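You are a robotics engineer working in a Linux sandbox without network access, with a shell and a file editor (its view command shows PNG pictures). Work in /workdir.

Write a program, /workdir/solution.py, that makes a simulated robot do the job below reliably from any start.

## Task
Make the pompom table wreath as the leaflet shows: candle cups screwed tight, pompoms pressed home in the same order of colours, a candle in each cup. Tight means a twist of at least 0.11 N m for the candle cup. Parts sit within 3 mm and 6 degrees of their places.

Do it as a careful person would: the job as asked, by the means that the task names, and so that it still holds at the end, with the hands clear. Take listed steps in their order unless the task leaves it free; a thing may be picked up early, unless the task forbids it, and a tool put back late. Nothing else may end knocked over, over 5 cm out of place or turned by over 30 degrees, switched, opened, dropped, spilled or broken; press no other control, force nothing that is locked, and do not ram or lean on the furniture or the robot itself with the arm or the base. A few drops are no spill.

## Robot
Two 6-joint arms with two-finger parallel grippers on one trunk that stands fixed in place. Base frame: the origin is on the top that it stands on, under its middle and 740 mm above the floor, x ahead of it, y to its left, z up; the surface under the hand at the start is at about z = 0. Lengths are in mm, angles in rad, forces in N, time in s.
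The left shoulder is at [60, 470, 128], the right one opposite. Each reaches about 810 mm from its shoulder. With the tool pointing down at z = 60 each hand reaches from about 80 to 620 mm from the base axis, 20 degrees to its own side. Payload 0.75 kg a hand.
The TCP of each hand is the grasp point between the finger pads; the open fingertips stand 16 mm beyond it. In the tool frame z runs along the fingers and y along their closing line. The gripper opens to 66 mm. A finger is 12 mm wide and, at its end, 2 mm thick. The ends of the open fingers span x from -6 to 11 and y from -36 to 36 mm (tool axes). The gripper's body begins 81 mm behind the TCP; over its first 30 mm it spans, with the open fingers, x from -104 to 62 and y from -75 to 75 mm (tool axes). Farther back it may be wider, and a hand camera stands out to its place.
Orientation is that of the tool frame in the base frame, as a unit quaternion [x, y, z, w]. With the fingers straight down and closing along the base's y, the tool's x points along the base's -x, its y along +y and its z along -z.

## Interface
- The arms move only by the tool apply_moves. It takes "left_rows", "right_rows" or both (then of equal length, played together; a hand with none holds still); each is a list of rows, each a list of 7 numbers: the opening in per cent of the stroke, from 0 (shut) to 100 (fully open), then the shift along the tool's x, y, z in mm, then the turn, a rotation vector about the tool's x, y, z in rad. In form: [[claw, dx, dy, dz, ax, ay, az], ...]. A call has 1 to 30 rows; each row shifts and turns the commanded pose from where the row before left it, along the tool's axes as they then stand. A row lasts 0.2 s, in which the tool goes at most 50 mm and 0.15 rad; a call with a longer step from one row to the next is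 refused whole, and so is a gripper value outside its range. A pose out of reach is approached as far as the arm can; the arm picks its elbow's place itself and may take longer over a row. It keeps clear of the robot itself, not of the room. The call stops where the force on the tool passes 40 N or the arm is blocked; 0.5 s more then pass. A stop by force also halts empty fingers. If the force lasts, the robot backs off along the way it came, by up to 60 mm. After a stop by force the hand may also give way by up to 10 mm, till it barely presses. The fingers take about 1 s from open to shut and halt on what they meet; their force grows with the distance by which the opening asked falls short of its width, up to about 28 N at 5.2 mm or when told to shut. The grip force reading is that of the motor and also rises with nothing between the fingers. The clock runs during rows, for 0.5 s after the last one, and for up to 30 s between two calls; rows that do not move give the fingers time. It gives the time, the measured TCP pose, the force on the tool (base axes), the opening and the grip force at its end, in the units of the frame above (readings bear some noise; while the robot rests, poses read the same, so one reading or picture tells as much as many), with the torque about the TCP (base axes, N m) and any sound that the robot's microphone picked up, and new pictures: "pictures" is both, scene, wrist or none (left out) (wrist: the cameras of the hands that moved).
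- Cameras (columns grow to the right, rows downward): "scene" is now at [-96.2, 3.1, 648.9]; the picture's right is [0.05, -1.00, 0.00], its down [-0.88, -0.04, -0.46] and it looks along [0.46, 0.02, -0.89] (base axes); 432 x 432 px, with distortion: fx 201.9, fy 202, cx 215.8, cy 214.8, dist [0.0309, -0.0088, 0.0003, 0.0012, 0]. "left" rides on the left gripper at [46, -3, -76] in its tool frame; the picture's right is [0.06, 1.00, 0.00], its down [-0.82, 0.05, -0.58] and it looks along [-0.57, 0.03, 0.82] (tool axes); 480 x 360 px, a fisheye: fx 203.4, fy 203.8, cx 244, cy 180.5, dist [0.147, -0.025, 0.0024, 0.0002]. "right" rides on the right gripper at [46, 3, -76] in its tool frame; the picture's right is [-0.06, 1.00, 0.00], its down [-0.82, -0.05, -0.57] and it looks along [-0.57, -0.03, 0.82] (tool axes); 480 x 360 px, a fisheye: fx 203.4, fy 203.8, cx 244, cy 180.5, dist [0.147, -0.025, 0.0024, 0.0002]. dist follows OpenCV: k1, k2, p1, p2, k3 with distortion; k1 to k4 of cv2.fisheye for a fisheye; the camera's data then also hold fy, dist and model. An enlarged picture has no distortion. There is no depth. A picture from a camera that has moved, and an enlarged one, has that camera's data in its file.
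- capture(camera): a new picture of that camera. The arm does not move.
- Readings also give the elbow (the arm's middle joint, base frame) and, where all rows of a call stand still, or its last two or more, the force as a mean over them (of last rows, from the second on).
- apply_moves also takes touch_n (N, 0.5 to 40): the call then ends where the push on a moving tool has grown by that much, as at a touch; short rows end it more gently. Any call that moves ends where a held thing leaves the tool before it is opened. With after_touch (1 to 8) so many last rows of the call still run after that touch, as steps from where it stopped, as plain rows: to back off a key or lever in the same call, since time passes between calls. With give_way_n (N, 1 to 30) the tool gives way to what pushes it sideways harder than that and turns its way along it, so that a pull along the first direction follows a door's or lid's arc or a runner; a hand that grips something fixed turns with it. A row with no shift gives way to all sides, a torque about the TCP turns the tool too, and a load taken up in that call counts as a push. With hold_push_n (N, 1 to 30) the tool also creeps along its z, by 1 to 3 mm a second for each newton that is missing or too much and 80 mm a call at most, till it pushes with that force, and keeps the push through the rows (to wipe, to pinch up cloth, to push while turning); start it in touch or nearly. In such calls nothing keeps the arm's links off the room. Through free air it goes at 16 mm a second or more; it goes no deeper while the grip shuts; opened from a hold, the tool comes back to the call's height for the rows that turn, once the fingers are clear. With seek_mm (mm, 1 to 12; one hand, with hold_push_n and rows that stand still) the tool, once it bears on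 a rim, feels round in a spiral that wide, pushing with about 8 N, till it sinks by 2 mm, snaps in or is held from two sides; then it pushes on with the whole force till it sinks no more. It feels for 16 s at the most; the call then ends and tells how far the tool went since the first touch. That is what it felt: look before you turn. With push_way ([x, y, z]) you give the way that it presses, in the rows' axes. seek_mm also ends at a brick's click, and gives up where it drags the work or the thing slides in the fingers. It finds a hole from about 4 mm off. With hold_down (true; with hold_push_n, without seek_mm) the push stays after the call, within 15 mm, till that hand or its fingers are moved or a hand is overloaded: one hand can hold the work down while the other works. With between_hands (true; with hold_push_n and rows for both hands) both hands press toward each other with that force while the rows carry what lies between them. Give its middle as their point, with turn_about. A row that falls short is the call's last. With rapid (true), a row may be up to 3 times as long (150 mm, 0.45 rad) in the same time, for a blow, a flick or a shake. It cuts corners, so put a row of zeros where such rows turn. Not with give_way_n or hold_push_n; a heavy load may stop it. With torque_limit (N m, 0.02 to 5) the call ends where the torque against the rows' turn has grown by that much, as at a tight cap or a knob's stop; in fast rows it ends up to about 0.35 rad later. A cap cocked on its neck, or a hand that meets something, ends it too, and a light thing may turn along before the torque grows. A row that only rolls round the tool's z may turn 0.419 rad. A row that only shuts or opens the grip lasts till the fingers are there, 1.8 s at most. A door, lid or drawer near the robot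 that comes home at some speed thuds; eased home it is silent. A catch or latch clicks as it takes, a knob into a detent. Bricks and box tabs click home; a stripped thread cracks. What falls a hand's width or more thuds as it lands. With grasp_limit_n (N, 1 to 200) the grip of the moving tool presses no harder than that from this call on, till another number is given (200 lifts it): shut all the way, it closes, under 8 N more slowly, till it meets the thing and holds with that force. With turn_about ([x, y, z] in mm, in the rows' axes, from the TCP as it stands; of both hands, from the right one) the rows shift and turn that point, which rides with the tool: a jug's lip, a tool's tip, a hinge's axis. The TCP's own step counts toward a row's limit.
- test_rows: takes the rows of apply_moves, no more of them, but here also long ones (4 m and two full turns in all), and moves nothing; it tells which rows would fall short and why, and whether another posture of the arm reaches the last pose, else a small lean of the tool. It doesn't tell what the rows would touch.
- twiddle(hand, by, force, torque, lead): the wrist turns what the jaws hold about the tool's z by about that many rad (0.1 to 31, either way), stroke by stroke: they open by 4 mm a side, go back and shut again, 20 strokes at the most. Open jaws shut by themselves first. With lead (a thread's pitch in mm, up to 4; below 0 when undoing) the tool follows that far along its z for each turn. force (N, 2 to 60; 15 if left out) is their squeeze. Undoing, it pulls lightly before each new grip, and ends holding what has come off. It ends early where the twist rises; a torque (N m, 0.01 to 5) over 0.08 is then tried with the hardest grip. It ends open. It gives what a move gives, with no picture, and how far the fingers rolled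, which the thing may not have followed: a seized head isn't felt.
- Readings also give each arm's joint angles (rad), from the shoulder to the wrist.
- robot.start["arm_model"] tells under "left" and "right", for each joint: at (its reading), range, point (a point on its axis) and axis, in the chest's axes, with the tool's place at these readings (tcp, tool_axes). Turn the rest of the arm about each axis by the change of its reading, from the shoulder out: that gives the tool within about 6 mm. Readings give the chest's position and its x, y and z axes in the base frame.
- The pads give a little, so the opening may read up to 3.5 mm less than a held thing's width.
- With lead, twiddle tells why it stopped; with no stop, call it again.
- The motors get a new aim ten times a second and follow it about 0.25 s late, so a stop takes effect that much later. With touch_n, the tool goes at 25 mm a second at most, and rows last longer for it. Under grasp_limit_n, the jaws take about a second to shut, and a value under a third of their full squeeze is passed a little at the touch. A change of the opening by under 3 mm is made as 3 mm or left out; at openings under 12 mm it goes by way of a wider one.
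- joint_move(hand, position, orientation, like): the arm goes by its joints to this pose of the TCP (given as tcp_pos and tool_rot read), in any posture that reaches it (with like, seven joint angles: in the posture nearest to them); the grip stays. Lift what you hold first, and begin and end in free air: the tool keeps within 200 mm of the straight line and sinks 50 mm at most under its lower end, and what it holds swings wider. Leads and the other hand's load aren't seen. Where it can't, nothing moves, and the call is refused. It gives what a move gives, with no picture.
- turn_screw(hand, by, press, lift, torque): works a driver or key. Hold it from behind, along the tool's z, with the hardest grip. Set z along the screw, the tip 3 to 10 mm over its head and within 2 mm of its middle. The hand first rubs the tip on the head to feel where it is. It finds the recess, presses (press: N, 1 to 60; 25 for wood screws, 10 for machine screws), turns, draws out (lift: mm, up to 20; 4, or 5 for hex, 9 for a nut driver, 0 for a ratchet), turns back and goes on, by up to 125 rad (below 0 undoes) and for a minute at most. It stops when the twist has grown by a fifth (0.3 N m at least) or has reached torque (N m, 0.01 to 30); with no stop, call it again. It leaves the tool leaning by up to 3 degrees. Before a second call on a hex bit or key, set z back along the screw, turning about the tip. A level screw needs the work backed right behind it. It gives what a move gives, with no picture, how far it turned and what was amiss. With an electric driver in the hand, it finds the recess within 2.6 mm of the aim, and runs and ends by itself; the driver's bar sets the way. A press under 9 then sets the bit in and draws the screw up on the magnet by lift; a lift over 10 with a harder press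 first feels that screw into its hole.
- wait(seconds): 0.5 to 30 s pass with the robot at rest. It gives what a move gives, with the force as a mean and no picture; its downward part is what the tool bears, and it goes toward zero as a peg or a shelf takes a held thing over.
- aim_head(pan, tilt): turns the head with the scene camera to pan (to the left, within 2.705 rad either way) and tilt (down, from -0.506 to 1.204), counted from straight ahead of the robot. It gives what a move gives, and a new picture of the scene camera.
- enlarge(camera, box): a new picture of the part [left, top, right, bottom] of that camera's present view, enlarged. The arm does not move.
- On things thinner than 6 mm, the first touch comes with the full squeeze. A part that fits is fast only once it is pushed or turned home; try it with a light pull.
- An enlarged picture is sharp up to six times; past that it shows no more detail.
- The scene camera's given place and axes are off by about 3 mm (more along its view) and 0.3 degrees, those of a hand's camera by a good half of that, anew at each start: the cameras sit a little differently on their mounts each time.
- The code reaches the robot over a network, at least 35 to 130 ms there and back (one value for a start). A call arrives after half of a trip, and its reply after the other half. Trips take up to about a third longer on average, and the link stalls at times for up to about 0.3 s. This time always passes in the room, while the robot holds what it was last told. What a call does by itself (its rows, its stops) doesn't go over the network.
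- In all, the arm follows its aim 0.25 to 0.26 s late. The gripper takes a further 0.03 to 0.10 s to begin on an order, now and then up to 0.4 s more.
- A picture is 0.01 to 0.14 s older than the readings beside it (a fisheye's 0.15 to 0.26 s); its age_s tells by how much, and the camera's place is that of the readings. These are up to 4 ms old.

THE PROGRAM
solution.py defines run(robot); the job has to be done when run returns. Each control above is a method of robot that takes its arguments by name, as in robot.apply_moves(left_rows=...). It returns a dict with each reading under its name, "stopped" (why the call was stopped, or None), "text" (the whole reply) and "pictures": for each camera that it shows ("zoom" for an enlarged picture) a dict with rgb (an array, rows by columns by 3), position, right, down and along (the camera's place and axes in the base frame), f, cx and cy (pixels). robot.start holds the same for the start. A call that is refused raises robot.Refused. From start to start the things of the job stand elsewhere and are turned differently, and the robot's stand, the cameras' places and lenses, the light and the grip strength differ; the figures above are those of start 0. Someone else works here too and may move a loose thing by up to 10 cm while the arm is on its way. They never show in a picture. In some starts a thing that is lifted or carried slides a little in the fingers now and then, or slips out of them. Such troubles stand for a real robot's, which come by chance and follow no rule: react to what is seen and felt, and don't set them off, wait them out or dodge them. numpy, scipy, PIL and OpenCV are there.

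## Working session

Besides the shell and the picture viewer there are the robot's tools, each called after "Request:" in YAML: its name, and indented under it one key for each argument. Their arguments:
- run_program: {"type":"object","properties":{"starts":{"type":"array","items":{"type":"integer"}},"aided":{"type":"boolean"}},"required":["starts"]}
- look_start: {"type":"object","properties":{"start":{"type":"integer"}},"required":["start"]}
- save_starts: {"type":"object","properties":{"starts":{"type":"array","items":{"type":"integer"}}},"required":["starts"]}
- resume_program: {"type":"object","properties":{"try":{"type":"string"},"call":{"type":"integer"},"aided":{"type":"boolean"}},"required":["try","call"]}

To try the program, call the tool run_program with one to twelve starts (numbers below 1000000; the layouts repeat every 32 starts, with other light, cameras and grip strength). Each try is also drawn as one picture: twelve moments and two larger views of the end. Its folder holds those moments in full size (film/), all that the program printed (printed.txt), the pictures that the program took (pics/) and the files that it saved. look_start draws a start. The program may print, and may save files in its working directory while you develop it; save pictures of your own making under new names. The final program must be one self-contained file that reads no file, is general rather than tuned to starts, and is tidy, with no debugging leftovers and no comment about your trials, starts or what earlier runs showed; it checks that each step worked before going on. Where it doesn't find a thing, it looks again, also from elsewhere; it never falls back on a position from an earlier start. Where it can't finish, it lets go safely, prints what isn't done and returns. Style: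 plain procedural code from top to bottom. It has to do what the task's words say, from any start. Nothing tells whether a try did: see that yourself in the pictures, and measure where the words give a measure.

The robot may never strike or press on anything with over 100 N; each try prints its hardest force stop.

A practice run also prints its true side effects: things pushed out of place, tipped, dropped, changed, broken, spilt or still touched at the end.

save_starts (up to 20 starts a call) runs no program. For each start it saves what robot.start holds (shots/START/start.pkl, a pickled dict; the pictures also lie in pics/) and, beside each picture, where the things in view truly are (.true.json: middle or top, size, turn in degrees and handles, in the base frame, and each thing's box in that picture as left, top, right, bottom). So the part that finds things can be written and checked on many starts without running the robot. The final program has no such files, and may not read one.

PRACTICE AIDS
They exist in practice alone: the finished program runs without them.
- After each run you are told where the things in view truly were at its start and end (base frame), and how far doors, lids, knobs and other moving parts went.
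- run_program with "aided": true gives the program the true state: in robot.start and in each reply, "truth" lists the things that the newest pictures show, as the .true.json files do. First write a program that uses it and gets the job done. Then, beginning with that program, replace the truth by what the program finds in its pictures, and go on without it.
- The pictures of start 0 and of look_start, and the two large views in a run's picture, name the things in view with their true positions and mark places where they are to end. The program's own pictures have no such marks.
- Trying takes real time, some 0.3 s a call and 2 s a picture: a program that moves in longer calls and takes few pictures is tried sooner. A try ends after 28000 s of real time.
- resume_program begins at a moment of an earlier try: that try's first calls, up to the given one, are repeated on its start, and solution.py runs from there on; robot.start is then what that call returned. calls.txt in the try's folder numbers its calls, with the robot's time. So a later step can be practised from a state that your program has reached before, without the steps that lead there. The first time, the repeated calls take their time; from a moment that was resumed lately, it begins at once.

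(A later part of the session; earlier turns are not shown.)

```bash
cd /workdir && cat src/g_act.py
```

```text
# ---------------------------------------------------------------------------------------------------------------------
# The work itself.

THREAD = 6 * np.pi
TIGHT = 0.26
LAST_ROLL = 2.9
PATIENCE = 24
# How far a part's end goes into its place by hand: all the way, far enough to stop, and at the least.
DEPTHS = {"cup": (7, 5.5, 5.5), "candle": (26, 30, 16.5), "ball": (11, 9, 6.5)}
# Where a peg is tried round a hole, and how it is rocked there: along the camera's line of sight and across it.
PECKS = 1.8 * np.array([[0, 0], [1, 0], [-1, 0], [0, 1], [0, -1], [2, 0], [-2, 0], [1, 1], [-1, -1], [1, -1], [-1, 1]])
ROCKS = np.array([[0, 0], [0, 0.11], [0, -0.11], [0.08, 0], [-0.08, 0]])


def choose_pick(world, things, place, arms):
    """The best plan to pick up one of these things, with less and less room to spare; None if there is none."""
    for world.least_gap in (0.0, -2.5, -5.0):
        plans = []
        for thing in things:
            for arm in arms:
                if thing.centre[1] * SIDE[arm.hand] > -110:
                    plan = plan_pick(world, arm, thing, place)
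                    plan.cost += 12 * (arm.hand != hand_for(place, arm.hand)) + 3 * (thing.clarity < 1.0)
                    plans.append(plan)
        best = min(plans, key=lambda plan: plan.cost, default=None)
        if best is not None and np.isfinite(best.cost):
            return best
    return None


def hover_over(world, arm, plan, place):
    """Look at a thing from above till the plan suits what is seen; gives the plan as it is then."""
    for _ in range(4):
        thing = plan.thing
        dbg("PICK", arm.hand, describe(world, thing), plan.cost, slant_of(plan.load.axis), plan.load.axis[1], world.least_gap)
        arm.claw = claw_for(OPENING[thing.kind] + world.least_gap)
        travel(world, arm, plan.frame, plan.tcp + HOVER[thing.kind] * UP)
        plan = choose_pick(world, [look_again(world, arm, thing)], place, [arm])
        if plan is None:
            raise Trouble(f"the {thing.kind} part can't be gripped where it lies")
        hover = joints_for(arm, plan.frame, plan.tcp + HOVER[thing.kind] * UP)
        if np.abs(hover - arm.q).max() < 0.45 and norm((plan.tcp - tool_pose(arm)[1])[:2]) < 25:
            break
    arm.claw = claw_for(OPENING[thing.kind] + world.least_gap)
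    if np.abs(hover - arm.q).max() > 0.02:
        travel(world, arm, plan.frame, plan.tcp + HOVER[thing.kind] * UP)
    return plan


def grip_and_lift(world, arm, plan):
    thing = plan.thing
    go_straight(arm, plan.frame, plan.tcp + 4 * UP, 0.4)
    close_in(arm, plan.frame, plan.tcp, plan.load.centre, 1.2)
    frame, tcp = tool_pose(arm)
    set_claw(arm, 0)
    dbg("grip", arm.width, slant_of(plan.load.axis), tcp - plan.tcp)
    if abs(arm.width - WIDTH[thing.kind]) > 4.5:
        raise Trouble(f"the grip missed the {thing.kind} part")
    rise(arm, 27, 0.25)
    dbg("lifted", tool_pose(arm)[1] - tcp)
    if tool_pose(arm)[1][2] < tcp[2] + 15:
        go_straight(arm, frame, tcp, 0.15)
        raise Trouble(f"the {thing.kind} part is stuck")
    forget(world, thing)
    arm.load = make_thing(thing.kind, frame.T @ (thing.centre - tcp) * [1, 0, 1], plan.load.axis)
    arm.misses = arm.blind = 0


def pick_up(world, plan, place):
    """Take a thing as planned. A grip that fails is noted, so that the next one is another."""
    arm = take_turn(world, plan.arm.hand)
    try:
        plan = hover_over(world, arm, plan, place)
        grip_and_lift(world, arm, plan)
    except Trouble:
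        world.failures.append((plan.thing.centre.copy(), plan.frame))
        raise
    rise(arm, 35)


def in_the_way(world, kind, place):
    """The loose things that lie at a place on the ring."""
    seat = seat_of(world, kind, place)
    return [thing for thing in world.things
            if thing_gap(thing, seat.centre) < 33 and len(failures_at(world, thing)) < 3]


def on_the_brink(world, thing):
    """Whether a pompom lies so near the mat's edge that it may roll off the table. It rolls across its peg."""
    middle, half, top = BLOCKS[0]
    gaps = half - np.abs(to_board(world, thing.centre)[:2] - middle)
    rolls = np.abs(thing.axis @ about_z(np.array(world.yaw)))[1::-1] > 0.85
    return thing.kind in COLOURS and thing.centre[2] > top + BALL - 3 and (gaps < 3.5 + 8 * rolls).any()


def headroom(world, spots, things):
    """The free room at a finger's height over these spots."""
    return room_gap(world, spots * [1, 1, 0] + 70 * UP, things)


def cornered(world, thing):
    return thing.kind in COLOURS and headroom(world, thing.centre, []) < BALL + 12


def roll_out(world, thing):
    """Roll a pompom toward the open with the fingertips on its top; tells whether a hand could get there."""
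    arm = take_turn(world, "left" if thing.centre[1] > 0 else "right")
    others = [other for other in all_things(world) if other is not thing]
    ways, angles = circle_points(np.zeros(3), UP, 1.0, 24), np.linspace(0, 0.72, 12)
    way = ways[headroom(world, thing.centre + 12 * ways, others).argmax()]
    track = BALL * (np.outer(angles + np.sin(angles), way) + np.outer(np.cos(angles), UP))
    frames = tool_frame(np.arange(0, 6.2, 0.26)[:, None], [-0.6, -0.3, 0.3, 0.6]).reshape(-1, 3, 3)
    tips = np.where(frames[:, 2, :1] < 0, [7.0, 0.0, 16.0], [-2.0, 0.0, 16.0])
    offsets = (frames @ tips[..., None])[..., 0]
    costs, world.least_gap = 4 * (frames[:, :, 1] @ way) ** 2, -2.5
    for spot in thing.centre + track[[0, -1]]:
        costs = pose_costs(world, arm, frames, spot - offsets, costs, 13, 65, others, len(frames))
    if not np.isfinite(costs.min()):
        return False
    frame, tip, planned = frames[costs.argmin()], tips[costs.argmin()], thing.centre
    dbg("ROLL", describe(world, thing), way, costs.min(), frame[:, 2], frame[:, 1], tip)
    arm.claw, world.rolls = claw_for(13), world.rolls + 1
    travel(world, arm, frame, planned + track[0] - frame @ tip + 65 * UP)
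    centre = look_again(world, arm, thing).centre
    if norm(centre - planned) < 12:
        first, last = centre + track[[0, -1]]
        go_straight(arm, frame, first - frame @ tip + 10 * UP, 0.4)
        close_in(arm, frame, first - frame @ tip + 6 * UP, tip, 1.5)
        push_along(arm, frame, tip, [first + 3 * UP, first, first, *(centre + track), last, last + 6 * UP],
                   [0, 1, 4] + [4] * len(track) + [1, 0])
        dbg("rolled", place_of(arm, tip) - last)
        rise(arm, 60)
        world.upset = True
    return True


def fetch(world, kind, place):
    """Pick up a part of this kind, or first a thing that is on the brink or in the way; a cornered one is rolled."""
    if missing(world, kind) > 0 and world.sweeps < 6:
        world.sweeps += 1
        sweep(world, kind)
    wanted = in_the_way(world, kind, place) or [thing for thing in world.things if thing.kind == kind]
    neighbours = [thing for thing in world.things if any(0 < thing_gap(thing, other.centre) < 65 for other in wanted)]
    unsafe = [thing for thing in world.things if on_the_brink(world, thing) and not failures_at(world, thing)]
    for things in (unsafe, wanted, [thing for thing in neighbours if thing.kind != "candle"], neighbours):
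        goal = place if all(thing.kind == kind for thing in things) else 0
        plan = choose_pick(world, things, goal, world.arms.values())
        hard = plan is None or world.least_gap < 0 or failures_at(world, plan.thing)
        if hard and world.rolls < 6 and any(roll_out(world, thing) for thing in things if cornered(world, thing)):
            return
        if plan is not None:
            return pick_up(world, plan, goal)
    raise Trouble(f"no {kind} part is in reach")


def let_go(arm, height):
    set_claw(arm, arm.width + 14)
    arm.load = None
    rise(arm, height)


def put_down(world, arm, place):
    world.least_gap = -2.5
    plan = plan_rest(world, arm, arm.load, place)
    if not np.isfinite(plan.cost):
        raise Trouble("no place to put the part down")
    dbg("REST", plan.cost, describe(world, plan.goal))
    travel(world, arm, plan.frame, plan.tcp + 60 * UP)
    go_straight(arm, plan.frame, plan.tcp + 8 * UP, 0.5)
    push_along(arm, plan.frame, np.zeros(3), [plan.tcp + z * UP for z in (5, 2, 0, -1, -1)], [0, 0, 0, 1, 1.5])
    plan.goal.clarity = 1.0
    world.things.append(plan.goal)
    let_go(arm, 60)


def find_mouth(world, view, kind, place):
    """Where the hole, stud or cup for this part is, as a hand's view shows it; None if it doesn't."""
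    if kind in COLOURS and HOLES.index(place) in view["holes"]:
        return at_height(view, view["holes"][HOLES.index(place)], RING_TOP - CHAMFER) + CHAMFER * UP
    if kind == "cup" and sum(hole < len(HOLES) for hole in view["holes"]) >= 2:
        return mouth_of(world, kind, place)
    if kind == "candle":
        cup = seat_of(world, "cup", place)
        layers = [("rim", colour_map(view, "rim", cup.centre))]
        centre, _, share = fit_outline(view, layers, cup.centre, cup.axis, np.diag([8, 8, 0.1]), [])
        dbg("rim", share, centre - cup.centre)
        if share > 0.45:
            world.ring = world.ring + np.r_[(centre - cup.centre)[:2], 0]
            return mouth_of(world, kind, place)
    return None


def depth_in(arm, mouth):
    return mouth[2] - place_of(arm, end_of(arm.load))[2]


def set_on(arm, frame, spot, force):
    """Lower the load's end onto a spot till it presses with this force or sinks in."""
    end = end_of(arm.load)
    close_in(arm, frame, spot - frame @ end + 4 * UP, end)
    push_along(arm, frame, end, [spot + z * UP for z in (2, 0.5, -1, -1, -1, -1)],
               force * np.array([0, 0, 0.15, 0.45, 0.75, 1]))
    dbg("feel", place_of(arm, end) - spot, arm.reply[arm.hand + "_force"])


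def ease_in(arm, frame, mouth, swings):
    """Push the load's end on into a mouth, rocked by these swings while it sticks; tells whether it is in."""
    end, (full, enough, least) = end_of(arm.load), DEPTHS.get(arm.load.kind, DEPTHS["ball"])
    spot = np.r_[place_of(arm, end)[:2], mouth[2]]
    for swing in swings:
        before = -np.inf
        while before + 2 < depth_in(arm, mouth) < enough:
            before = depth_in(arm, mouth)
            depths = np.linspace(before, full if before > 4.5 else before + 4, 4)[[0, 1, 2, 3, 3, 3]]
            push_along(arm, turn(swing) @ frame, end, spot - np.outer(depths, UP), [2, 2, 3, 3, 4, 4])
            dbg("in", place_of(arm, end) - mouth, swing)
    return depth_in(arm, mouth) > least


def sticks_in(arm, frame, mouth):
    """Draw the load's end off a mouth. Where the ring comes along, set it down again and tell so."""
    end = end_of(arm.load)
    low = place_of(arm, end)
    push_along(arm, frame, end, np.linspace(low, np.r_[low[:2], mouth[2] + 11], 5), np.zeros(5))
    dbg("out", place_of(arm, end) - mouth)
    if depth_in(arm, mouth) < -6:
        return False
    push_along(arm, frame, end, np.linspace(place_of(arm, end), low - 3 * UP, 5), [0, 0, 2, 4, 4])
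    return True


def circle_in(arm, frame, mouth):
    """Set a cup on its stud and feel round in growing circles; tells whether it went in."""
    set_on(arm, frame, mouth, 7)
    for radius in (2.3, 3.4, 4.5):
        if depth_in(arm, mouth) < 4.5:
            circle = [[radius * np.cos(a), radius * np.sin(a), -1] for a in np.linspace(0, 2 * np.pi, 10)]
            push_along(arm, frame, end_of(arm.load), mouth + np.array(circle + [[0, 0, -1]] * 3), [3.5] * 11 + [6, 7])
            dbg("feel", place_of(arm, end_of(arm.load)) - mouth)
    return depth_in(arm, mouth) > 4.5 and ease_in(arm, frame, mouth, np.zeros((1, 3)))


def wobble_in(arm, frame, mouth):
    """Set a candle on its cup, swing it round its foot while it sticks and push it down; tells whether it is home."""
    angles = np.linspace(0, 4 * np.pi, 17)
    swings = ramp(np.minimum(angles, angles[::-1]), 0, 1.5)[:, None] * np.c_[np.cos(angles), np.sin(angles), 0 * angles]
    set_on(arm, frame, mouth, 7)
    for again in range(3):
        depth = max(depth_in(arm, mouth), 1)
        if again or depth < 7:
            spots = mouth - np.outer(np.linspace(depth, depth + 2, len(angles)), UP)
            frames = turn((0.08 if depth < 7 else 0.025) * swings) @ frame
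            push_along(arm, frames, end_of(arm.load), spots, np.full(len(angles), 5))
            dbg("feel", place_of(arm, end_of(arm.load)) - mouth)
        if depth_in(arm, mouth) > 2.5 and ease_in(arm, frame, mouth, np.zeros((1, 3))):
            return True
    return False


def peck_in(arm, frame, mouth):
    """Try a pompom's peg on and round its hole, never dragging it over the wood; tells whether it went in."""
    ahead = unit(frame @ (end_of(arm.load) - arm.mount) * [1, 1, 0])
    ways, level, jams = np.array([ahead, np.cross(UP, ahead)]), 0.0, 0
    for peck in PECKS @ ways:
        set_on(arm, frame, mouth + peck, 5)
        if depth_in(arm, mouth) > level + 0.7:
            level, jams = min(depth_in(arm, mouth), 2.5), jams + 1
            if ease_in(arm, frame, mouth, ROCKS @ ways) or sticks_in(arm, frame, mouth):
                return True
            if jams == 2:
                break
        else:
            push_along(arm, frame, end_of(arm.load), [mouth + peck + z * UP for z in (1, 5)], [0, 0])
    return False


def deliver(world, arm, place):
    """Bring the load to its place and let it in; a load that is badly held is put down instead."""
    kind, world.least_gap = arm.load.kind, -2.5
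    plan, tries = plan_delivery(world, arm, arm.load, place), 3 if kind == "candle" else 2
    if np.isfinite(plan.cost) and arm.misses < tries:
        show_load(world, arm, plan)
        arm.misses += 0 if measure_load(arm) else tries
        if kind == "cup" and np.isfinite(grip_cost(kind, arm.load.axis)):
            arm.load.axis = UP.copy()
        plan = plan_delivery(world, arm, arm.load, place)
    if not np.isfinite(plan.cost) or arm.misses >= tries or in_the_way(world, kind, place):
        return put_down(world, arm, place)
    dbg("DELIVER", arm.hand, kind, place, plan.cost)
    show_place(world, arm, plan, place)
    mouth = find_mouth(world, look(world, arm), kind, place)
    if mouth is None:
        arm.blind += 1
        if arm.blind == 1:
            raise Trouble(f"the place for the {kind} part isn't where it was")
        mouth = mouth_of(world, kind, place)
    dbg("mouth", mouth - on_ring(world.ring, PLACES[place]), describe(world, load_in_room(arm)), true_near(world, load_in_room(arm).centre), plan.frame[:2, 0])
    tcp = mouth - plan.frame @ end_of(arm.load)
    if norm((tcp - tool_pose(arm)[1])[:2]) > 7 or norm(turn_between(tool_pose(arm)[0], plan.frame)) > 0.1:
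        travel(world, arm, plan.frame, tcp + 24 * UP)
    go_straight(arm, plan.frame, tcp + 7 * UP, 0.15)
    arm.snapped, arm.misses = False, arm.misses + 1
    ring_touched(world)
    if {"cup": circle_in, "candle": wobble_in}.get(kind, peck_in)(arm, plan.frame, mouth):
        world.placed[kind, place], arm.load = arm, None
        return fasten(world, kind, place, True)
    rise(arm, 28, 0.15)
    rise(arm, 25)


def screw_tight(arm):
    """Screw the gripped cup down in strokes of the wrist, the last part in small steps, till its twist is high."""
    side, cup = SIDE[arm.hand], tool_pose(arm)[1] * [1, 1, 0] + (RING_TOP + 23) * UP
    turned, twist, snug, wary = 0.0, 0.0, 0.0, 0.0
    while turned < THREAD + 9:
        room = LAST_ROLL + side * arm.q[5]
        if room < 0.25:
            set_claw(arm, 46)
            roll(arm, room - 2 * LAST_ROLL)
            frame = tool_pose(arm)[0]
            close_in(arm, turn(np.cross(frame[:, 2], -UP)) @ frame, cup, within=1.0)
            set_claw(arm, 0)
            if abs(arm.width - WIDTH["cup"]) > 4.5:
                raise Trouble("the grip missed the cup")
            continue
        before = arm.q[5]
        if twist < 0.11 and wary <= turned < THREAD - 1.3:
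            roll(arm, min(room, THREAD - 1 - turned), 1.0, torque_limit=0.12)
        else:
            roll(arm, 0.22 if twist < 0.11 else 0.1 if twist < 0.17 else 0.06, 1.0)
        turned += side * (before - arm.q[5])
        twist = arm.reply[arm.hand + "_ft_torque"][2]
        wary = turned + 1.2 if arm.reply["stopped"] else wary
        snug += side * (before - arm.q[5]) * (twist > 0.17)
        dbg("screw", turned, twist, arm.reply["stopped"] and "stop", place_of(arm, np.zeros(3)) - cup)
        if twist > TIGHT or snug > 0.6:
            return True
    return False


def press_home(world, arm, kind, place):
    """Press a pompom that stands in its hole down with the fingertips till it snaps in."""
    view, seat = look(world, arm), seat_of(world, kind, place)
    layers = edge_layers(view, kind, seat.centre, seat.axis)
    centre, _, share = fit_outline(view, layers, seat.centre, seat.axis, np.diag([8, 8, 3]), [])
    dbg("stands", share, centre - seat.centre, arm.snapped, true_near(world, centre))
    if share < 0.3 or norm((centre - seat.centre)[:2]) > 6.5:
        return False
    frames = tool_frame(np.arange(0, 6.2, 0.26)[:, None], [0.2, 0.45, 0.7]).reshape(-1, 3, 3)
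    tip, top = np.array([7.0, 0.0, 16.0]), seat.centre + BALL * UP
    others = [thing for thing in all_things(world) if norm(thing.centre - seat.centre) > 1]
    costs = pose_costs(world, arm, frames, top - frames @ tip, 1 + frames[:, 2, 2], 13, 18, others)
    frame = frames[costs.argmin()]
    arm.claw = claw_for(13)
    lean = (centre - seat.centre) * [1, 1, 0] * ramp(norm((centre - seat.centre)[:2]), 2, 5)
    travel(world, arm, frame, top + lean - frame @ tip + 18 * UP)
    close_in(arm, frame, top + lean - frame @ tip + 10 * UP, tip, 1.5)
    spots = top + np.outer([7, 4, 2, 0, 0, 0, 0, 0], UP) + np.outer([1, 1, 1, 0.6, 0.2, 0, 0, 0], lean)
    push_along(arm, frame, tip, spots, [0, 0, 1, 4, 9, 14, 17, 17])
    for force in (24, 30):
        dbg("press", place_of(arm, tip) - top, arm.reply[arm.hand + "_force"], arm.snapped)
        if not arm.snapped:
            push_along(arm, frame, tip, [top] * 3, [force - 3, force, force])
    push_along(arm, frame, tip, [top + z * UP for z in (0, 0, 3, 10, 22)], [10, 3, 0, 0, 0])
    return arm.snapped


def fasten(world, kind, place, in_hand):
    """Finish a part that is at its place, still in the hand or left there before."""
    arm = take_turn(world, world.placed[kind, place].hand)
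    seat = seat_of(world, kind, place)
    if kind == "cup":
        if not in_hand:
            plan = plan_put(world, arm, make_thing(kind, 6.5 * UP, UP), seat, 28)
            arm.claw = claw_for(48)
            travel(world, arm, plan.frame, plan.tcp + 45 * UP)
            look(world, arm)
            go_straight(arm, plan.frame, seat_of(world, kind, place).centre + 8 * UP, 0.3)
            set_claw(arm, 0)
        worked = abs(arm.width - WIDTH[kind]) < 4.5 and screw_tight(arm)
        let_go(arm, 55)
        ring_touched(world)
        look(world, arm)
    elif kind == "candle":
        worked = True
        let_go(arm, 100)
    else:
        if in_hand:
            let_go(arm, 50)
        else:
            look_from_above(world, arm, seat.centre)
        worked = press_home(world, arm, kind, place)
    dbg("FASTENED", kind, place, worked, arm.reply["clock"])
    if not worked:
        del world.placed[kind, place]
        raise Trouble(f"the {kind} part didn't go home")
    world.done.add((kind, place))


def ring_in_reach(world, kind, place):
    """Slide the ring by its band if it has strayed, or a little if a hand can't stand upright over this stud."""
    arm, home = world.arms[hand_for(place, "left")], np.r_[world.origin[:2], world.yaw]
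    upright = joints_for(arm, tool_frame(0), on_ring(world.ring, PLACES[place]) + 22 * UP)[2] > STRAIGHT_ELBOW + 0.41
    if norm((world.ring - home) * [1, 1, 120]) < 48 and (upright or kind != "cup"):
        return
    shifts = [np.array([x, y, a]) for x in range(-24, 1, 4) for y in range(-24, 25, 4)
              for a in np.arange(-0.2, 0.21, 0.05)]
    shoulders = np.array([shoulder_of(hand_for(stud, None)) for stud in STUDS])

    def strain(shift):
        spans = norm((on_ring(home + shift, PLACES[STUDS]) - shoulders)[:, :2])
        return 6 * max(spans.max() - 562, 0) ** 2 + norm(shift * [1, 1, 120]) ** 2

    goal = home + min(shifts, key=strain)
    angles = np.repeat(np.arange(0, 6.2, 0.196), 2)
    grips = np.c_[RING_RADIUS * np.cos(angles), RING_RADIUS * np.sin(angles), np.full(len(angles), RING_TOP + 2)]
    headings = angles + np.resize([np.pi / 2, -np.pi / 2], len(angles))
    take_turn(world, arm.hand)
    world.least_gap = 0.0
    strokes = norm(on_ring(goal, grips) - on_ring(world.ring, grips))
    costs = posture_cost(joints_for(arm, tool_frame(headings + goal[2]), on_ring(goal, grips)))
    costs = pose_costs(world, arm, tool_frame(headings + world.ring[2]), on_ring(world.ring, grips),
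                       costs + 6 * (1 - strokes / (strokes.max() + 1)), STROKE, 60, all_things(world))
    if not np.isfinite(costs.min()):
        return
    grip, heading = grips[costs.argmin()], headings[costs.argmin()]
    dbg("DRAG", world.ring - home, goal - home, grip)
    arm.claw = 100.0
    travel(world, arm, tool_frame(heading + world.ring[2]), on_ring(world.ring, grip) + 60 * UP)
    look(world, arm)
    go_straight(arm, tool_frame(heading + world.ring[2]), on_ring(world.ring, grip), 0.3)
    set_claw(arm, 0)
    rings = np.linspace(world.ring, goal, 12)
    tcps = np.array([on_ring(ring, grip) for ring in rings])
    follow(arm, joints_for(arm, tool_frame(heading + rings[:, 2]), tcps), 0.12)
    world.ring, world.ring_spread = goal, np.diag([4.0, 4.0, 0.04]) ** 2
    let_go(arm, 70)
    look(world, arm)
    dbg("dragged", world.ring - home)


def work_on(world, kind, place):
    """Do the next thing toward having a part at this place."""
    holder = next((arm for arm in world.arms.values() if arm.load is not None), None)
    if (kind, place) in world.placed:
        fasten(world, kind, place, False)
    elif holder is None:
        ring_in_reach(world, kind, place)
        fetch(world, kind, place)
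    elif holder.load.kind == kind:
        deliver(world, holder, place)
    else:
        put_down(world, holder, 0)


def back_off(world):
    """After trouble, free the hands and lift them; one that still holds its part keeps it."""
    for arm in world.arms.values():
        if arm.load is not None:
            set_claw(arm, 0)
            if abs(arm.width - WIDTH[arm.load.kind]) > 6:
                arm.load = None
        if arm.load is None and arm.claw == 0:
            set_claw(arm, max(arm.width + 14, 30))
        if not arm.parked and tool_pose(arm)[1][2] < 170:
            rise(arm, min(180 - tool_pose(arm)[1][2], 90), 0.3)


def check_candles(world):
    """Strike out the candles that the scene camera doesn't show standing in their cups."""
    for arm in world.arms.values():
        park(world, arm)
    for place in [place for kind, place in world.placed if kind == "candle"]:
        candle = seat_of(world, "candle", place)
        wood = on_board(world, [-2, np.sign(PLACES[place, 1]) * 205, RACK_TOP])
        view = zoom_scene(world, np.concatenate([point + 30 * DIRECTIONS[::100] for point in (candle.centre, wood)]))
        if not shows_candle(view, candle, wood):
            dbg("STRUCK", place)
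            world.done.discard(("candle", place))
            del world.placed["candle", place]
            world.upset = True


def clear_view(world):
    for arm in world.arms.values():
        sync_aim(arm)
        follow(arm, np.linspace(arm.q, joints_for(arm, *park_pose(arm)), 20))
        arm.parked = True


def get_ready(world):
    """Find the board and the parts, and let both arms learn their errors."""
    clear_view(world)
    for tilt in (None, 1.0, 1.15, 0.85):
        if tilt is not None:
            world.robot.aim_head(pan=0.0, tilt=tilt)
        if find_board(world):
            break
    else:
        raise Trouble("the ring was not found")
    survey(world)
    for arm in world.arms.values():
        calibrate(world, arm)
    world.ready = True


def attempt(world, action, *arguments):
    """Try an action, taking stock anew if the one before ran into trouble; tells whether it went through."""
    try:
        if world.upset:
            back_off(world)
            if world.ready:
                survey(world)
            world.upset = False
        action(world, *arguments)
        return True
    except (Trouble, world.robot.Refused, ValueError) as trouble:
        dbg("TROUBLE", trouble)
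        print("Taking stock again:", trouble)
        world.upset = True
        return False


def parts_left(world):
    return [(kind, place) for kind, places in STEPS.items() for place in places if (kind, place) not in world.done]


def make_wreath(world):
    """Work through the leaflet's steps in their order, till all are done or one part has had too many tries."""
    effort = {}
    while parts_left(world):
        part = parts_left(world)[0]
        effort[part] = effort.get(part, 0) + (1 if attempt(world, work_on, *part) else 2)
        if not parts_left(world):
            attempt(world, check_candles)
        elif effort[part] > PATIENCE and part not in world.done:
            if dev_give_up(world, part): continue
            return


def clear_hands(world):
    for arm in world.arms.values():
        if arm.load is not None:
            put_down(world, arm, 0)
        park(world, arm)


def run(robot):
    world = SimpleNamespace(robot=robot, arms={hand: make_arm(robot, hand) for hand in ("right", "left")}, things=[],
                            placed={}, done=set(), failures=[], sweeps=0, rolls=0, least_gap=0.0, ready=False,
                            upset=False)
    dbg(dev_steps(world))
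    if any(attempt(world, get_ready) for _ in range(3)):
        make_wreath(world)
        any(attempt(world, clear_hands) for _ in range(3))
    if parts_left(world):
        print("Not done:", ", ".join(f"{kind} at place {place}" for kind, place in parts_left(world)))
    else:
        print("The wreath is done.")
```

```bash
cd /workdir && cat src/e_plan.py
```

```text
# ---------------------------------------------------------------------------------------------------------------------
# Planning: what is in the way, and which grips and ways keep clear of it. An arm's load is a thing in the tool's axes.

WIDTH = {"cup": 31.0, "candle": 21.0, "green": 41.0, "red": 41.0, "silver": 41.0}
OPENING = {"cup": 48.0, "candle": 40.0, "green": 57.0, "red": 57.0, "silver": 57.0}
HOVER = {"cup": 65.0, "candle": 90.0, "green": 65.0, "red": 65.0, "silver": 65.0}
DESCENT = {"cup": 28.0, "candle": 65.0, "green": 32.0, "red": 32.0, "silver": 32.0}
# The slopes of its axis, in degrees from straight down, at which a part may be put down, each with its cost.
REST_SLOPES = {"cup": {0: 0, 15: 1, 90: 4, 45: 9, 135: 12, 180: 14}, "candle": {0: 0, 90: 1, 60: 9, 120: 12},
               "ball": {68: 0, 90: 1.5, 45: 3, 112: 4, 20: 6, 0: 9, 150: 12}}
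# The angles by which a gripped pompom's peg may point out of the fingers' middle plane.
SIDEWAYS = [0, 0.2, -0.2, 0.4, -0.4, 0.65, -0.65]
# Balls that cover the gripper's rail, cameras and wrist, as x, y, z and radius in the tool's axes.
HAND_BALLS = np.array([[x, y, -88, 19] for x in (-26, -2, 21) for y in np.linspace(-65, 65, 7)] + [[51, 0, -84, 20]]
                      + [[x, y, z, 26] for x, z in ((-100, -112), (-78, -122), (-100, -126)) for y in (-10, 10)]
                      + [[-8, 4, z, 48] for z in (-140, -195)], float)
# Balls that cover a held part, as the place along its axis and the radius.
LOAD_BALLS = {"cup": [(0, 22)], "candle": [(along, 13) for along in range(-64, 45, 13)], "ball": [(0, 22), (34, 4)]}


def hand_balls(width, load=None):
    """Balls that cover a hand with its fingers this far open, and what it holds."""
    balls = []
    for z in (15, 8, 0, -10, -20, -30, -41, -53, -66):
        low, high, thick = finger_section(z)
        balls += [[x, side * (width / 2 + out), z, 1 + 0.04 * (16 - z)] for side in (-1, 1) for out in (0, thick)
                  for x in np.linspace(low, high, 2 + int((high - low) / 17))]
    if load is not None:
        balls += [[*(load.centre + along * load.axis), radius]
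                  for along, radius in LOAD_BALLS.get(load.kind, LOAD_BALLS["ball"])]
    return np.r_[balls, HAND_BALLS]


def gap_from(outside):
    """Signed distance to a solid, from how far points lie outside each of its bounds."""
    outside = np.stack(np.broadcast_arrays(*outside), -1)
    return norm(np.maximum(outside, 0)) + np.minimum(outside.max(-1), 0)


def thing_gap(thing, points):
    radius, low, high = SHAPES[thing.kind]
    if thing.kind in COLOURS:
        return norm(points - thing.centre) - radius
    along = (points - thing.centre) @ thing.axis
    flame = 25 * (thing.kind == "candle")
    across = norm(points - thing.centre - along[..., None] * thing.axis)
    return gap_from([across - radius - 1, low - flame - along, along - high])


def room_gap(world, points, things):
    """Distance of points from the table, what is fixed on it, the ring and these things."""
    local, z = to_board(world, points), points[..., 2]
    low, high = local.reshape(-1, 3).min(0) - 60, local.reshape(-1, 3).max(0) + 60
    gaps = [z, gap_from([np.abs(norm(points[..., :2] - world.ring[:2]) - RING_RADIUS) - 27, z - RING_TOP])]
    for blocks, margin in ((BLOCKS, 0), (CLUTTER, 4)):
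        gaps += [gap_from([np.abs(local[..., 0] - x) - half[0], np.abs(local[..., 1] - y) - half[1], z - top]) - margin
                 for (x, y), half, top in blocks
                 if (np.add((x, y), half) > low[:2]).all() and (np.subtract((x, y), half) < high[:2]).all()]
    front = unit(np.cross(LEAFLET[3] - LEAFLET[0], LEAFLET[1] - LEAFLET[0]))
    gaps.append(gap_from([(local - LEAFLET[0]) @ front, np.abs(local[..., 1]) - LEAFLET[1, 1], z - LEAFLET[2, 2]]) - 6)
    gaps.append(norm(points[..., :2]) - 60)
    gaps += [gap_from([norm(points[..., :2] - shoulder_of(hand)[:2]) - 110, z - 180]) for hand in SIDE]
    gaps += [thing_gap(thing, points) for thing in things
             if (np.abs(to_board(world, thing.centre) - (low + high) / 2) < (high - low) / 2 + 40).all()]
    return np.min(gaps, 0)


def hand_gap(world, frames, tcps, balls, things):
    """The least clearance of a hand at each of these poses."""
    points = tcps[..., None, :] + balls[:, :3] @ np.swapaxes(frames, -1, -2)
    return (room_gap(world, points, things) - balls[:, 3]).min(-1)


def posture_cost(q):
    """How awkward these joint angles are; infinite where the arm can't work safely."""
    knee, pitch = q[..., 2] - STRAIGHT_ELBOW, q[..., 4]
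    out = norm(UPPER_ARM) * np.sin(q[..., 1] + STRAIGHT_ELBOW) + FOREARM * np.sin(q[..., 1] + q[..., 2])
    fine = (((q > Q_LOW + 0.06) & (q < Q_HIGH - 0.06)).all(-1) & (knee > 0.22) & (pitch > 0.3) & (out > 170)
            & ((pitch < 1.65) | (np.abs(q[..., 5]) < 2.2)))
    cost = (ramp(knee, 0.55, 0.2) + ramp(pitch, 0.7, 0.3) + ramp(pitch, 1.6, 2.1) + ramp(np.abs(q[..., 3]), 0.8, 2.4)
            + 0.4 * ramp(np.abs(q[..., 5]), 1.0, 3.0))
    return np.where(fine, cost, np.inf)


def pose_costs(world, arm, frames, tcps, costs, width, height, things, wanted=1):
    """Costs of poses that are come down to from a height, raised by awkwardness and tightness.

    They are checked from the cheapest on, till so many clear ones are found; all others cost infinitely."""
    q = joints_for(arm, frames, tcps)
    costs = costs + posture_cost(q) + 0.3 * posture_cost(joints_for(arm, frames, tcps + height * UP))
    if not arm.parked:
        costs = costs + 0.4 * np.minimum(norm(np.nan_to_num(q - arm.q)), 1.5)
    order = np.argsort(costs)[:np.isfinite(costs).sum()]
    checked, balls = np.full(len(costs), np.inf), hand_balls(width)
    for first in range(0, len(order), 60):
        chunk = order[first:first + 60]
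        gaps = np.full(len(chunk), np.inf)
        for up in np.linspace(0, height, int(height / 14) + 1):
            if len(chunk):
                gaps = np.minimum(gaps, hand_gap(world, frames[chunk], tcps[chunk] + up * UP, balls, things))
                chunk, gaps = chunk[gaps > world.least_gap], gaps[gaps > world.least_gap]
        checked[chunk] = costs[chunk] + 2 * np.clip(1 - gaps / 5, 0, 3) ** 2
        if np.isfinite(checked).sum() >= wanted and checked.min() < costs[order[first]] + 1.5:
            break
    return checked


def frames_with(held, axis, count=48):
    """The tool frames in which what is held along the axes held points along axis."""
    def basis(a):
        side = unit(np.cross(a, [0.31, 0.59, 0.75]))
        return np.stack([a, side, np.cross(a, side)], -1)

    spins = turn(np.outer(np.arange(count) * 2 * np.pi / count, axis)) @ basis(axis)
    return spins @ np.swapaxes(basis(held), -1, -2)[..., None, :, :]


def slant_of(axis):
    """The angle in degrees by which a held axis points from the fingers toward the hand's camera."""
    return np.degrees(np.arctan2(axis[..., 0], axis[..., 2]))


def grip_cost(kind, axis):
    """How badly a part that is held along this axis suits being put in its place; infinite if it can't be."""
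    low, best, high, sideways = {"cup": (-7, 0, 7, 0.1), "candle": (-10, 20, 60, 0.1)}.get(kind, (21, 33, 60, 0.45))
    slant, side = slant_of(axis), np.abs(axis[..., 1])
    off = (slant - best) / np.where((slant < best) & (kind in COLOURS), 6, 16)
    return np.where((slant > low) & (slant < high) & (side < sideways), off ** 2 + 6 * side ** 2, np.inf)


def plan_put(world, arm, load, goal, height):
    """The best tool pose that holds the load as the thing goal lies, with its cost."""
    frames = frames_with(load.axis, goal.axis)
    tcps = goal.centre - frames @ load.centre
    costs = np.where(frames[:, 2, 2] < -0.4, 1.5 * frames[:, 2, 1] ** 2, np.inf)
    costs = pose_costs(world, arm, frames, tcps, costs, WIDTH[load.kind] + 10, height, all_things(world))
    best = costs.argmin()
    return SimpleNamespace(cost=costs[best], frame=frames[best], tcp=tcps[best], goal=goal)


def plan_delivery(world, arm, load, place):
    goal = seat_of(world, load.kind, place)
    goal.centre += (5 if load.kind in COLOURS else 0) * UP
    plan = plan_put(world, arm, load, goal, DESCENT[load.kind])
    plan.cost += grip_cost(load.kind, load.axis)
    return plan


def hand_for(place, hand):
    """The hand that serves a place; for one in the middle, the given hand."""
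    y = PLACES[place, 1]
    return hand if abs(y) < 1 else "left" if y > 0 else "right"


def plan_rest(world, arm, load, place):
    """Where and how to put the load down on the bare table, so that it can be taken up again in a better way."""
    taker = hand_for(place, arm.hand)
    spots = np.array([[x, y * SIDE[taker], 0] for x in (125, 150) for y in (250, 200, 150, 300)] if taker == arm.hand
                     else [[150, y, 0] for y in (0, 45, -45)], float)
    crowding = [sum(ramp(norm((thing.centre - spot)[:2]), 150, 50) ** 2 for thing in world.things) for spot in spots]
    spot = spots[np.argmin(np.array(crowding) + 0.01 * np.arange(len(spots)))]
    toward = np.arctan2(*(shoulder_of(taker) - spot)[1::-1])
    best = SimpleNamespace(cost=np.inf)
    for slope, cost in REST_SLOPES.get(load.kind, REST_SLOPES["ball"]).items():
        radius, _, length = SHAPES["peg" if load.kind in COLOURS else load.kind]
        reach = length * np.cos(np.radians(slope))
        height = 0.7 + max(max(reach, 0 if load.kind in COLOURS else -reach) + radius * np.sin(np.radians(slope)),
                           BALL * (load.kind in COLOURS))
        for veer in (0, 0.6, -0.6, 1.2, -1.2, 2.4, -2.4)[:1 + 6 * bool(slope % 180)]:
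            if cost + abs(veer) < best.cost:
                axis = tool_frame(toward + veer, np.radians(slope))[:, 2]
                plan = plan_put(world, arm, load, make_thing(load.kind, spot + height * UP, axis), 60)
                plan.cost += cost + abs(veer)
                best = plan if plan.cost < best.cost else best
    return best


def held_centres(thing, axes):
    """Where in the tool's axes a thing's centre is to lie when it is gripped along these axes."""
    if thing.kind in COLOURS:
        return np.broadcast_to([2.5, 0, 3], axes.shape)
    if abs(thing.axis[2]) < 0.5:
        return np.broadcast_to([2.5, 0, 6.5 if thing.kind == "cup" else 9], axes.shape)
    return ([0, 0, 0] if thing.kind == "cup" else [2, 0, 5]) - 6.5 * np.sign(thing.axis[2]) * axes


def failures_at(world, thing):
    """The tool frames with which picking up a thing that lay here has failed."""
    return [frame for spot, frame in world.failures if norm(thing.centre - spot) < 20]


def plan_pick(world, arm, thing, place):
    """The best way to pick a thing up: one that lets the arm put it in its place, else one to put it down better."""
    slants, sides = np.meshgrid(np.radians(np.arange(-176, 181, 8)), SIDEWAYS if thing.kind in COLOURS else [0])
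    axes = unit(np.stack([np.sin(slants), np.tan(sides), np.cos(slants)], -1).reshape(-1, 3))
    centres, frames = held_centres(thing, axes), frames_with(axes, thing.axis)
    grips = np.repeat(np.arange(len(axes)), frames.shape[1])
    frames = frames.reshape(-1, 3, 3)
    usable = (frames[:, 2, 2] < -0.5) & (np.abs(frames[:, 2, 1]) < 0.45)
    grips, frames = grips[usable], frames[usable]
    tcps = thing.centre - (frames @ centres[grips, :, None])[..., 0]
    leaning = 5 * frames[:, 2, 1] ** 2
    for failed in failures_at(world, thing):
        leaning += 2 + 6 * ramp(norm(turn_between(failed, frames)), 0.7, 0.2)
    suits = grip_cost(thing.kind, axes)[grips]
    plain = 0.4 * np.abs(slant_of(axes)[grips] - 40) / 45 + 3 * axes[grips, 1] ** 2 + (1 + frames[:, 2, 2])
    best = SimpleNamespace(cost=np.inf)
    for direct, costs in ((True, leaning + suits), (False, leaning + plain)):
        costs = pose_costs(world, arm, frames, tcps, costs, OPENING[thing.kind] + min(world.least_gap, 0),
                           HOVER[thing.kind], all_things(world), 30)
        tried = set()
        for k in np.argsort(costs)[:np.isfinite(costs).sum()]:
            start = costs[k] - suits[k] if direct else costs[k] + 6
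            if grips[k] in tried or start > best.cost or len(tried) == (12 if direct else 6):
                continue
            tried.add(grips[k])
            load = make_thing(thing.kind, centres[grips[k]], axes[grips[k]])
            cost = start + (plan_delivery if direct else plan_rest)(world, arm, load, place).cost
            if cost < best.cost:
                best = SimpleNamespace(cost=cost, arm=arm, thing=thing, frame=frames[k], tcp=tcps[k], load=load)
        if best.cost < 7:
            break
    return best


def plan_way(world, arm, goal):
    """A joint path to a posture, lifted by the shoulder just as high as it must be to keep clear, and its margin."""
    ends = np.array([arm.q, goal])
    tcps = chain(arm.hand, ends)[1]
    balls = hand_balls(max(arm.width, arm.claw * STROKE / 100), arm.load)
    best = None, -np.inf
    for level in (0, 100, 130, 160, 195, 235, 280, 330):
        lifts = np.clip((level - tcps[:, 2]) / norm((tcps - shoulder_of(arm.hand))[:, :2]), 0, 0.7)
        corners = np.r_[ends[:1], ends - np.outer(lifts, LIFT), ends[1:]]
        path = np.concatenate([np.linspace(a, b, int(np.abs(b - a).max() / 0.04) + 2)
                               for a, b in zip(corners, corners[1:])])
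        frames, points = tool_pose(arm, path)
        gaps = hand_gap(world, frames, points, balls, all_things(world))
        along = np.r_[0, np.cumsum(norm(np.diff(points, axis=0)))]
        needed = np.minimum(np.minimum(gaps[0] + 0.3 * along, gaps[-1] + 0.3 * (along[-1] - along)) - 3, 18)
        if (gaps - needed).min() > best[1]:
            best = path, (gaps - needed).min()
        if best[1] >= 0:
            break
    return best


def travel(world, arm, frame, tcp):
    """Go to a pose by a clear way. Where there is none from here, rise first; where the arm falls short, go again."""
    goal = joints_for(arm, frame, tcp)
    if not np.isfinite(goal).all():
        raise Trouble("a pose is out of reach")
    for least in (-8, -12, -15):
        path, margin = plan_way(world, arm, goal)
        if margin < least:
            dbg("way", margin)
            rise(arm, 45)
            continue
        follow(arm, path)
        if np.abs(arm.q - goal).max() < 0.1:
            return
        dbg("short", arm.q, goal)
        sync_aim(arm)
    raise Trouble("the arm finds no way to a pose")


def park_pose(arm):
    return tool_frame(0), np.array([330, 520 * SIDE[arm.hand], 250])


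def park(world, arm):
    if not arm.parked:
        travel(world, arm, *park_pose(arm))
        arm.parked = True
```

```bash
cd /workdir && cat src/b_move.py; cat dev/mode_roll.py; cat mk.sh
```

```text
# ---------------------------------------------------------------------------------------------------------------------
# Moving an arm. Its error model is a vector: joint zeros, hand camera shift and turn, base shift, flex under the
# arm's weight, and the play that the joints have taken up in the present posture.

ZEROS, EYE_SHIFT, EYE_TURN, BASE_SHIFT, FLEX, PLAY = (slice(0, 6), slice(6, 9), slice(9, 12), slice(12, 15),
                                                       slice(15, 18), slice(18, 24))
ERROR_SPREAD = np.array([0.025, 0.025, 0.025, 0.06, 0.04, 0.06] + [1.5] * 3 + [0.003] * 3 + [4.0, 4.0, 1.5]
                        + [0.001, 0.002, 0.008] + [0.0006, 0.0006, 0.0008, 0.0015, 0.0012, 0.0015])
SAG = np.array([0.0, 2.9, 2.3, 12.0, 12.0, 0.0]) / 1000
GIVE = np.array([7.5, 2.9, 2.3, 18.0, 12.0, 40.0]) / 1000
FRICTION = np.array([4.0, 12.5, 5.0, 2.5, 3.5, 4.5]) / 1000


class Trouble(Exception):
    """A step did not go as planned."""


def make_arm(robot, hand):
    arm = SimpleNamespace(robot=robot, hand=hand, error=np.zeros(24), spread=np.diag(ERROR_SPREAD ** 2), q=None,
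                          aim=None, claw=100.0, load=None, misses=0, blind=0, parked=False, snapped=False,
                          lens=robot.start["pictures"][hand])
    take_reading(arm, robot.start)
    frame, tcp = chain(hand, arm.q)[:2]
    arm.mount_frame = frame.T @ given_frame(arm.lens)
    arm.mount = frame.T @ (np.array(arm.lens["position"]) - tcp)
    return arm


def take_reading(arm, reply):
    """Joint angles from the joint and pose readings together, which is finer than either."""
    hand = arm.hand
    q = np.delete(np.array(reply[hand + "_joint angles"], float), 2)
    frame, tcp = chain(hand, q)[:2]
    miss = np.r_[reply[hand + "_tcp_pos"] - tcp,
                 turn_between(frame, Rotation.from_quat(reply[hand + "_tool_rot"]).as_matrix())]
    weight = np.array([10.0] * 3 + [1600.0] * 3)
    rows = np.r_[jacobian(hand, q) * weight[:, None], 1600 * np.eye(6)]
    q = q + np.linalg.lstsq(rows, np.r_[miss * weight, np.zeros(6)], rcond=None)[0]
    if arm.q is not None:
        keep = np.ones(24)
        keep[PLAY] = np.exp(-norm(q - arm.q) / 0.3)
        arm.error = arm.error * keep
        arm.spread = arm.spread * np.outer(keep, keep) + np.diag((1 - keep ** 2) * ERROR_SPREAD ** 2)
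    arm.q, arm.reply = q, reply
    arm.width = reply[hand + "_gripper_width"]
    arm.snapped |= any(line.startswith("heard") and "snap" in line for line in reply.get("text", "").splitlines())


def joint_error(arm, q, error):
    flex = np.r_[0.0, error[FLEX], error[FLEX][-1], 0.0]
    return error[ZEROS] + error[PLAY] + flex * weight_torque(arm.hand, q)


def tool_pose(arm, q=None, error=None):
    """Where the tool truly is at these joint readings."""
    q, error = arm.q if q is None else q, arm.error if error is None else error
    frame, tcp = chain(arm.hand, q + joint_error(arm, q, error))[:2]
    return frame, tcp + error[BASE_SHIFT]


def place_of(arm, point):
    frame, tcp = tool_pose(arm)
    return tcp + frame @ point


def joints_for(arm, frame, tcp):
    """The joint readings at which the tool truly has this pose."""
    q = solve_joints(arm.hand, frame, tcp - arm.error[BASE_SHIFT])
    return q - joint_error(arm, q, arm.error)


def rest_aim(arm, q):
    return q - SAG * weight_torque(arm.hand, q)


def sync_aim(arm):
    """Give the arm a known aim at its present pose."""
    frame, tcp = chain(arm.hand, rest_aim(arm, arm.q))[:2]
    like = np.insert(arm.q, 2, 0.0)
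    reply = arm.robot.joint_move(hand=arm.hand, position=tcp.tolist(),
                                 orientation=Rotation.from_matrix(frame).as_quat().tolist(), like=like.tolist())
    arm.aim = frame, tcp
    take_reading(arm, reply)


def send_rows(arm, rows, aim, **options):
    """Play rows that end at a commanded pose. Any stop but at an asked-for torque is trouble."""
    arm.claw, arm.parked = rows[-1][0], False
    size = -(-len(rows) // -(-len(rows) // 30))
    for first in range(0, len(rows), size):
        take_reading(arm, arm.robot.apply_moves(**{arm.hand + "_rows": rows[first:first + size]}, **options))
        stop = arm.reply["stopped"]
        if stop:
            arm.aim = chain(arm.hand, arm.q)[:2]
            if "torque grew" in stop:
                return
            raise Trouble(stop)
    arm.aim = aim


def play_aims(arm, aims):
    """Send the arm through these joint aims, in as few rows as their steps allow."""
    if not np.isfinite(aims).all():
        raise Trouble("a pose is out of reach")
    rows, (frame, tcp) = [], arm.aim
    for next_frame, next_tcp in zip(*chain(arm.hand, np.asarray(aims))[:2]):
        shift, swing = next_tcp - tcp, turn_between(frame, next_frame)
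        parts = int(max(norm(shift) / 49, norm(swing) / 0.148)) + 1
        for _ in range(parts):
            rows.append([arm.claw] + (frame.T @ shift / parts).tolist() + (frame.T @ swing / parts).tolist())
            frame = turn(swing / parts) @ frame
        frame, tcp = next_frame, next_tcp
    send_rows(arm, rows, (frame, tcp))


def friction_aims(arm, points):
    """Aims that bring the joints to these readings in turn, each joint led by its friction."""
    aims, lead, previous = [], np.zeros(6), arm.q
    for q in points:
        lead, previous = np.clip(lead + (q - previous) / 0.002, -1, 1), q
        aims.append(rest_aim(arm, q) + FRICTION * lead)
    return aims


def pass_through(arm, points, trust):
    """Bring the joints to these readings in turn; a share of the miss at the end is put down to the aim."""
    aims = friction_aims(arm, points)
    play_aims(arm, aims)
    arm.aim = chain(arm.hand, aims[-1] + trust * np.clip(arm.q - points[-1], -0.012, 0.012))[:2]


def follow(arm, path, speed=1.0):
    """Follow a dense joint path, easing in and out."""
    path = np.vstack([arm.q, path])
    if not np.isfinite(path).all():
        raise Trouble("a pose is out of reach")
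    frames, tcps = chain(arm.hand, path)[:2]
    effort = np.maximum.reduce([norm(np.diff(tcps, axis=0)) / 42, norm(turn_between(frames[:-1], frames[1:])) / 0.135,
                                np.abs(np.diff(path, axis=0)).max(1) / 0.2]) / speed + 1e-9
    done = np.r_[0, np.cumsum(effort)]
    steps = np.r_[0.5, np.ones(int(done[-1])), 0.5, 0.2] if done[-1] > 0.4 else np.array([0.7, 0.3])
    marks = np.cumsum(steps) / steps.sum() * done[-1]
    pass_through(arm, np.stack([np.interp(marks, done, path[:, j]) for j in range(6)], -1), 0.4)


def go_straight(arm, frame, tcp, speed=1.0):
    now_frame, now_tcp = tool_pose(arm)
    swing = turn_between(now_frame, frame)
    count = int(max(norm(tcp - now_tcp) / 8, norm(swing) / 0.05)) + 1
    part = np.arange(1, count + 1)[:, None] / count
    follow(arm, joints_for(arm, turn(part * swing) @ now_frame, now_tcp + part * (tcp - now_tcp)), speed)


def push_along(arm, frame, point, spots, forces):
    """Take a point of the tool over these spots, the soft joints bent just so that it presses straight down."""
    points = joints_for(arm, np.broadcast_to(frame, (len(spots), 3, 3)), np.array(spots) - frame @ point)
    frame, tcp = chain(arm.hand, arm.q)[:2]
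    downward = -jacobian(arm.hand, arm.q, tcp + frame @ point)[2] / 1000
    play_aims(arm, friction_aims(arm, points + np.outer(forces, GIVE * downward)))


def rise(arm, height, speed=0.6):
    """Go straight up, as far as the reach allows and on by the shoulder alone."""
    frame, tcp = tool_pose(arm)
    heights = np.linspace(0, height, int(height / 5) + 2)
    path = joints_for(arm, np.broadcast_to(frame, (len(heights), 3, 3)), tcp + heights[:, None] * UP)
    fine = ((path > Q_LOW + 0.05) & (path < Q_HIGH - 0.05)).all(1) & (path[:, 2] > STRAIGHT_ELBOW + 0.15)
    path = np.vstack([arm.q, path[1:][np.cumprod(fine[1:]) > 0]])
    left = height - heights[len(path) - 1]
    follow(arm, np.vstack([path, path[-1] - LIFT * left / norm((tcp - shoulder_of(arm.hand))[:2])]), speed)


def roll(arm, angle, lead=0.0, **options):
    """Turn the tool about its own axis, advancing by the lead for each turn."""
    count, (frame, tcp) = int(abs(angle) / 0.41) + 1, arm.aim
    advance = lead * angle / (2 * np.pi)
    send_rows(arm, [[arm.claw, 0, 0, advance / count, 0, 0, angle / count]] * count,
              (frame @ about_z(np.array(angle)), tcp + advance * frame[:, 2]), **options)


def claw_for(width):
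    return float(np.clip(100 * width / STROKE, 0, 100))


def set_claw(arm, width):
    """Open the fingers to a width in mm, or shut them with 0."""
    send_rows(arm, [[claw_for(width), 0, 0, 0, 0, 0, 0]], arm.aim)


def close_in(arm, frame, tcp, point=(0, 0, 0), within=0.7):
    """Come down to a pose from just above, each joint the same way every time, till a tool point lands well."""
    goal, above = [joints_for(arm, frame, tcp + z * UP) for z in (0, 3)]
    way = np.where(goal > above, 1, -1) * np.maximum(np.abs(goal - above), 0.005)
    for _ in range(3):
        pass_through(arm, goal - np.outer([1, 1, 0.5, 0.15, 0], way), 1.0)
        miss = tcp + frame @ point - place_of(arm, point)
        dbg("close", miss, (arm.q - goal) * 1000)
        touches = arm.reply[arm.hand + "_force"][2] > 10
        if miss[2] < (-3.5 if touches else -18):
            raise Trouble("the hand is blocked")
        if touches or norm(miss[:2]) < within and abs(miss[2]) < 1.3:
            return


DEV_CAP = 2500
def DEV_TODO(f, key):
    return [("red", 8), ("red", 4)]
_choose = choose_pick
def choose_pick(world, things, place, arms):
    near = [t for t in things if t.kind == "red" and norm(to_board(world, t.centre)[:2] - [165, 275]) < 60]
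    if len(things) > 1 and near:
        things = near if world.done else [t for t in things if t is not near[0]]
    return _choose(world, things, place, arms)
#!/bin/bash
# usage: mk.sh extra files...
cat src/*.py "$@" dev/logwrap.py > solution.py
```

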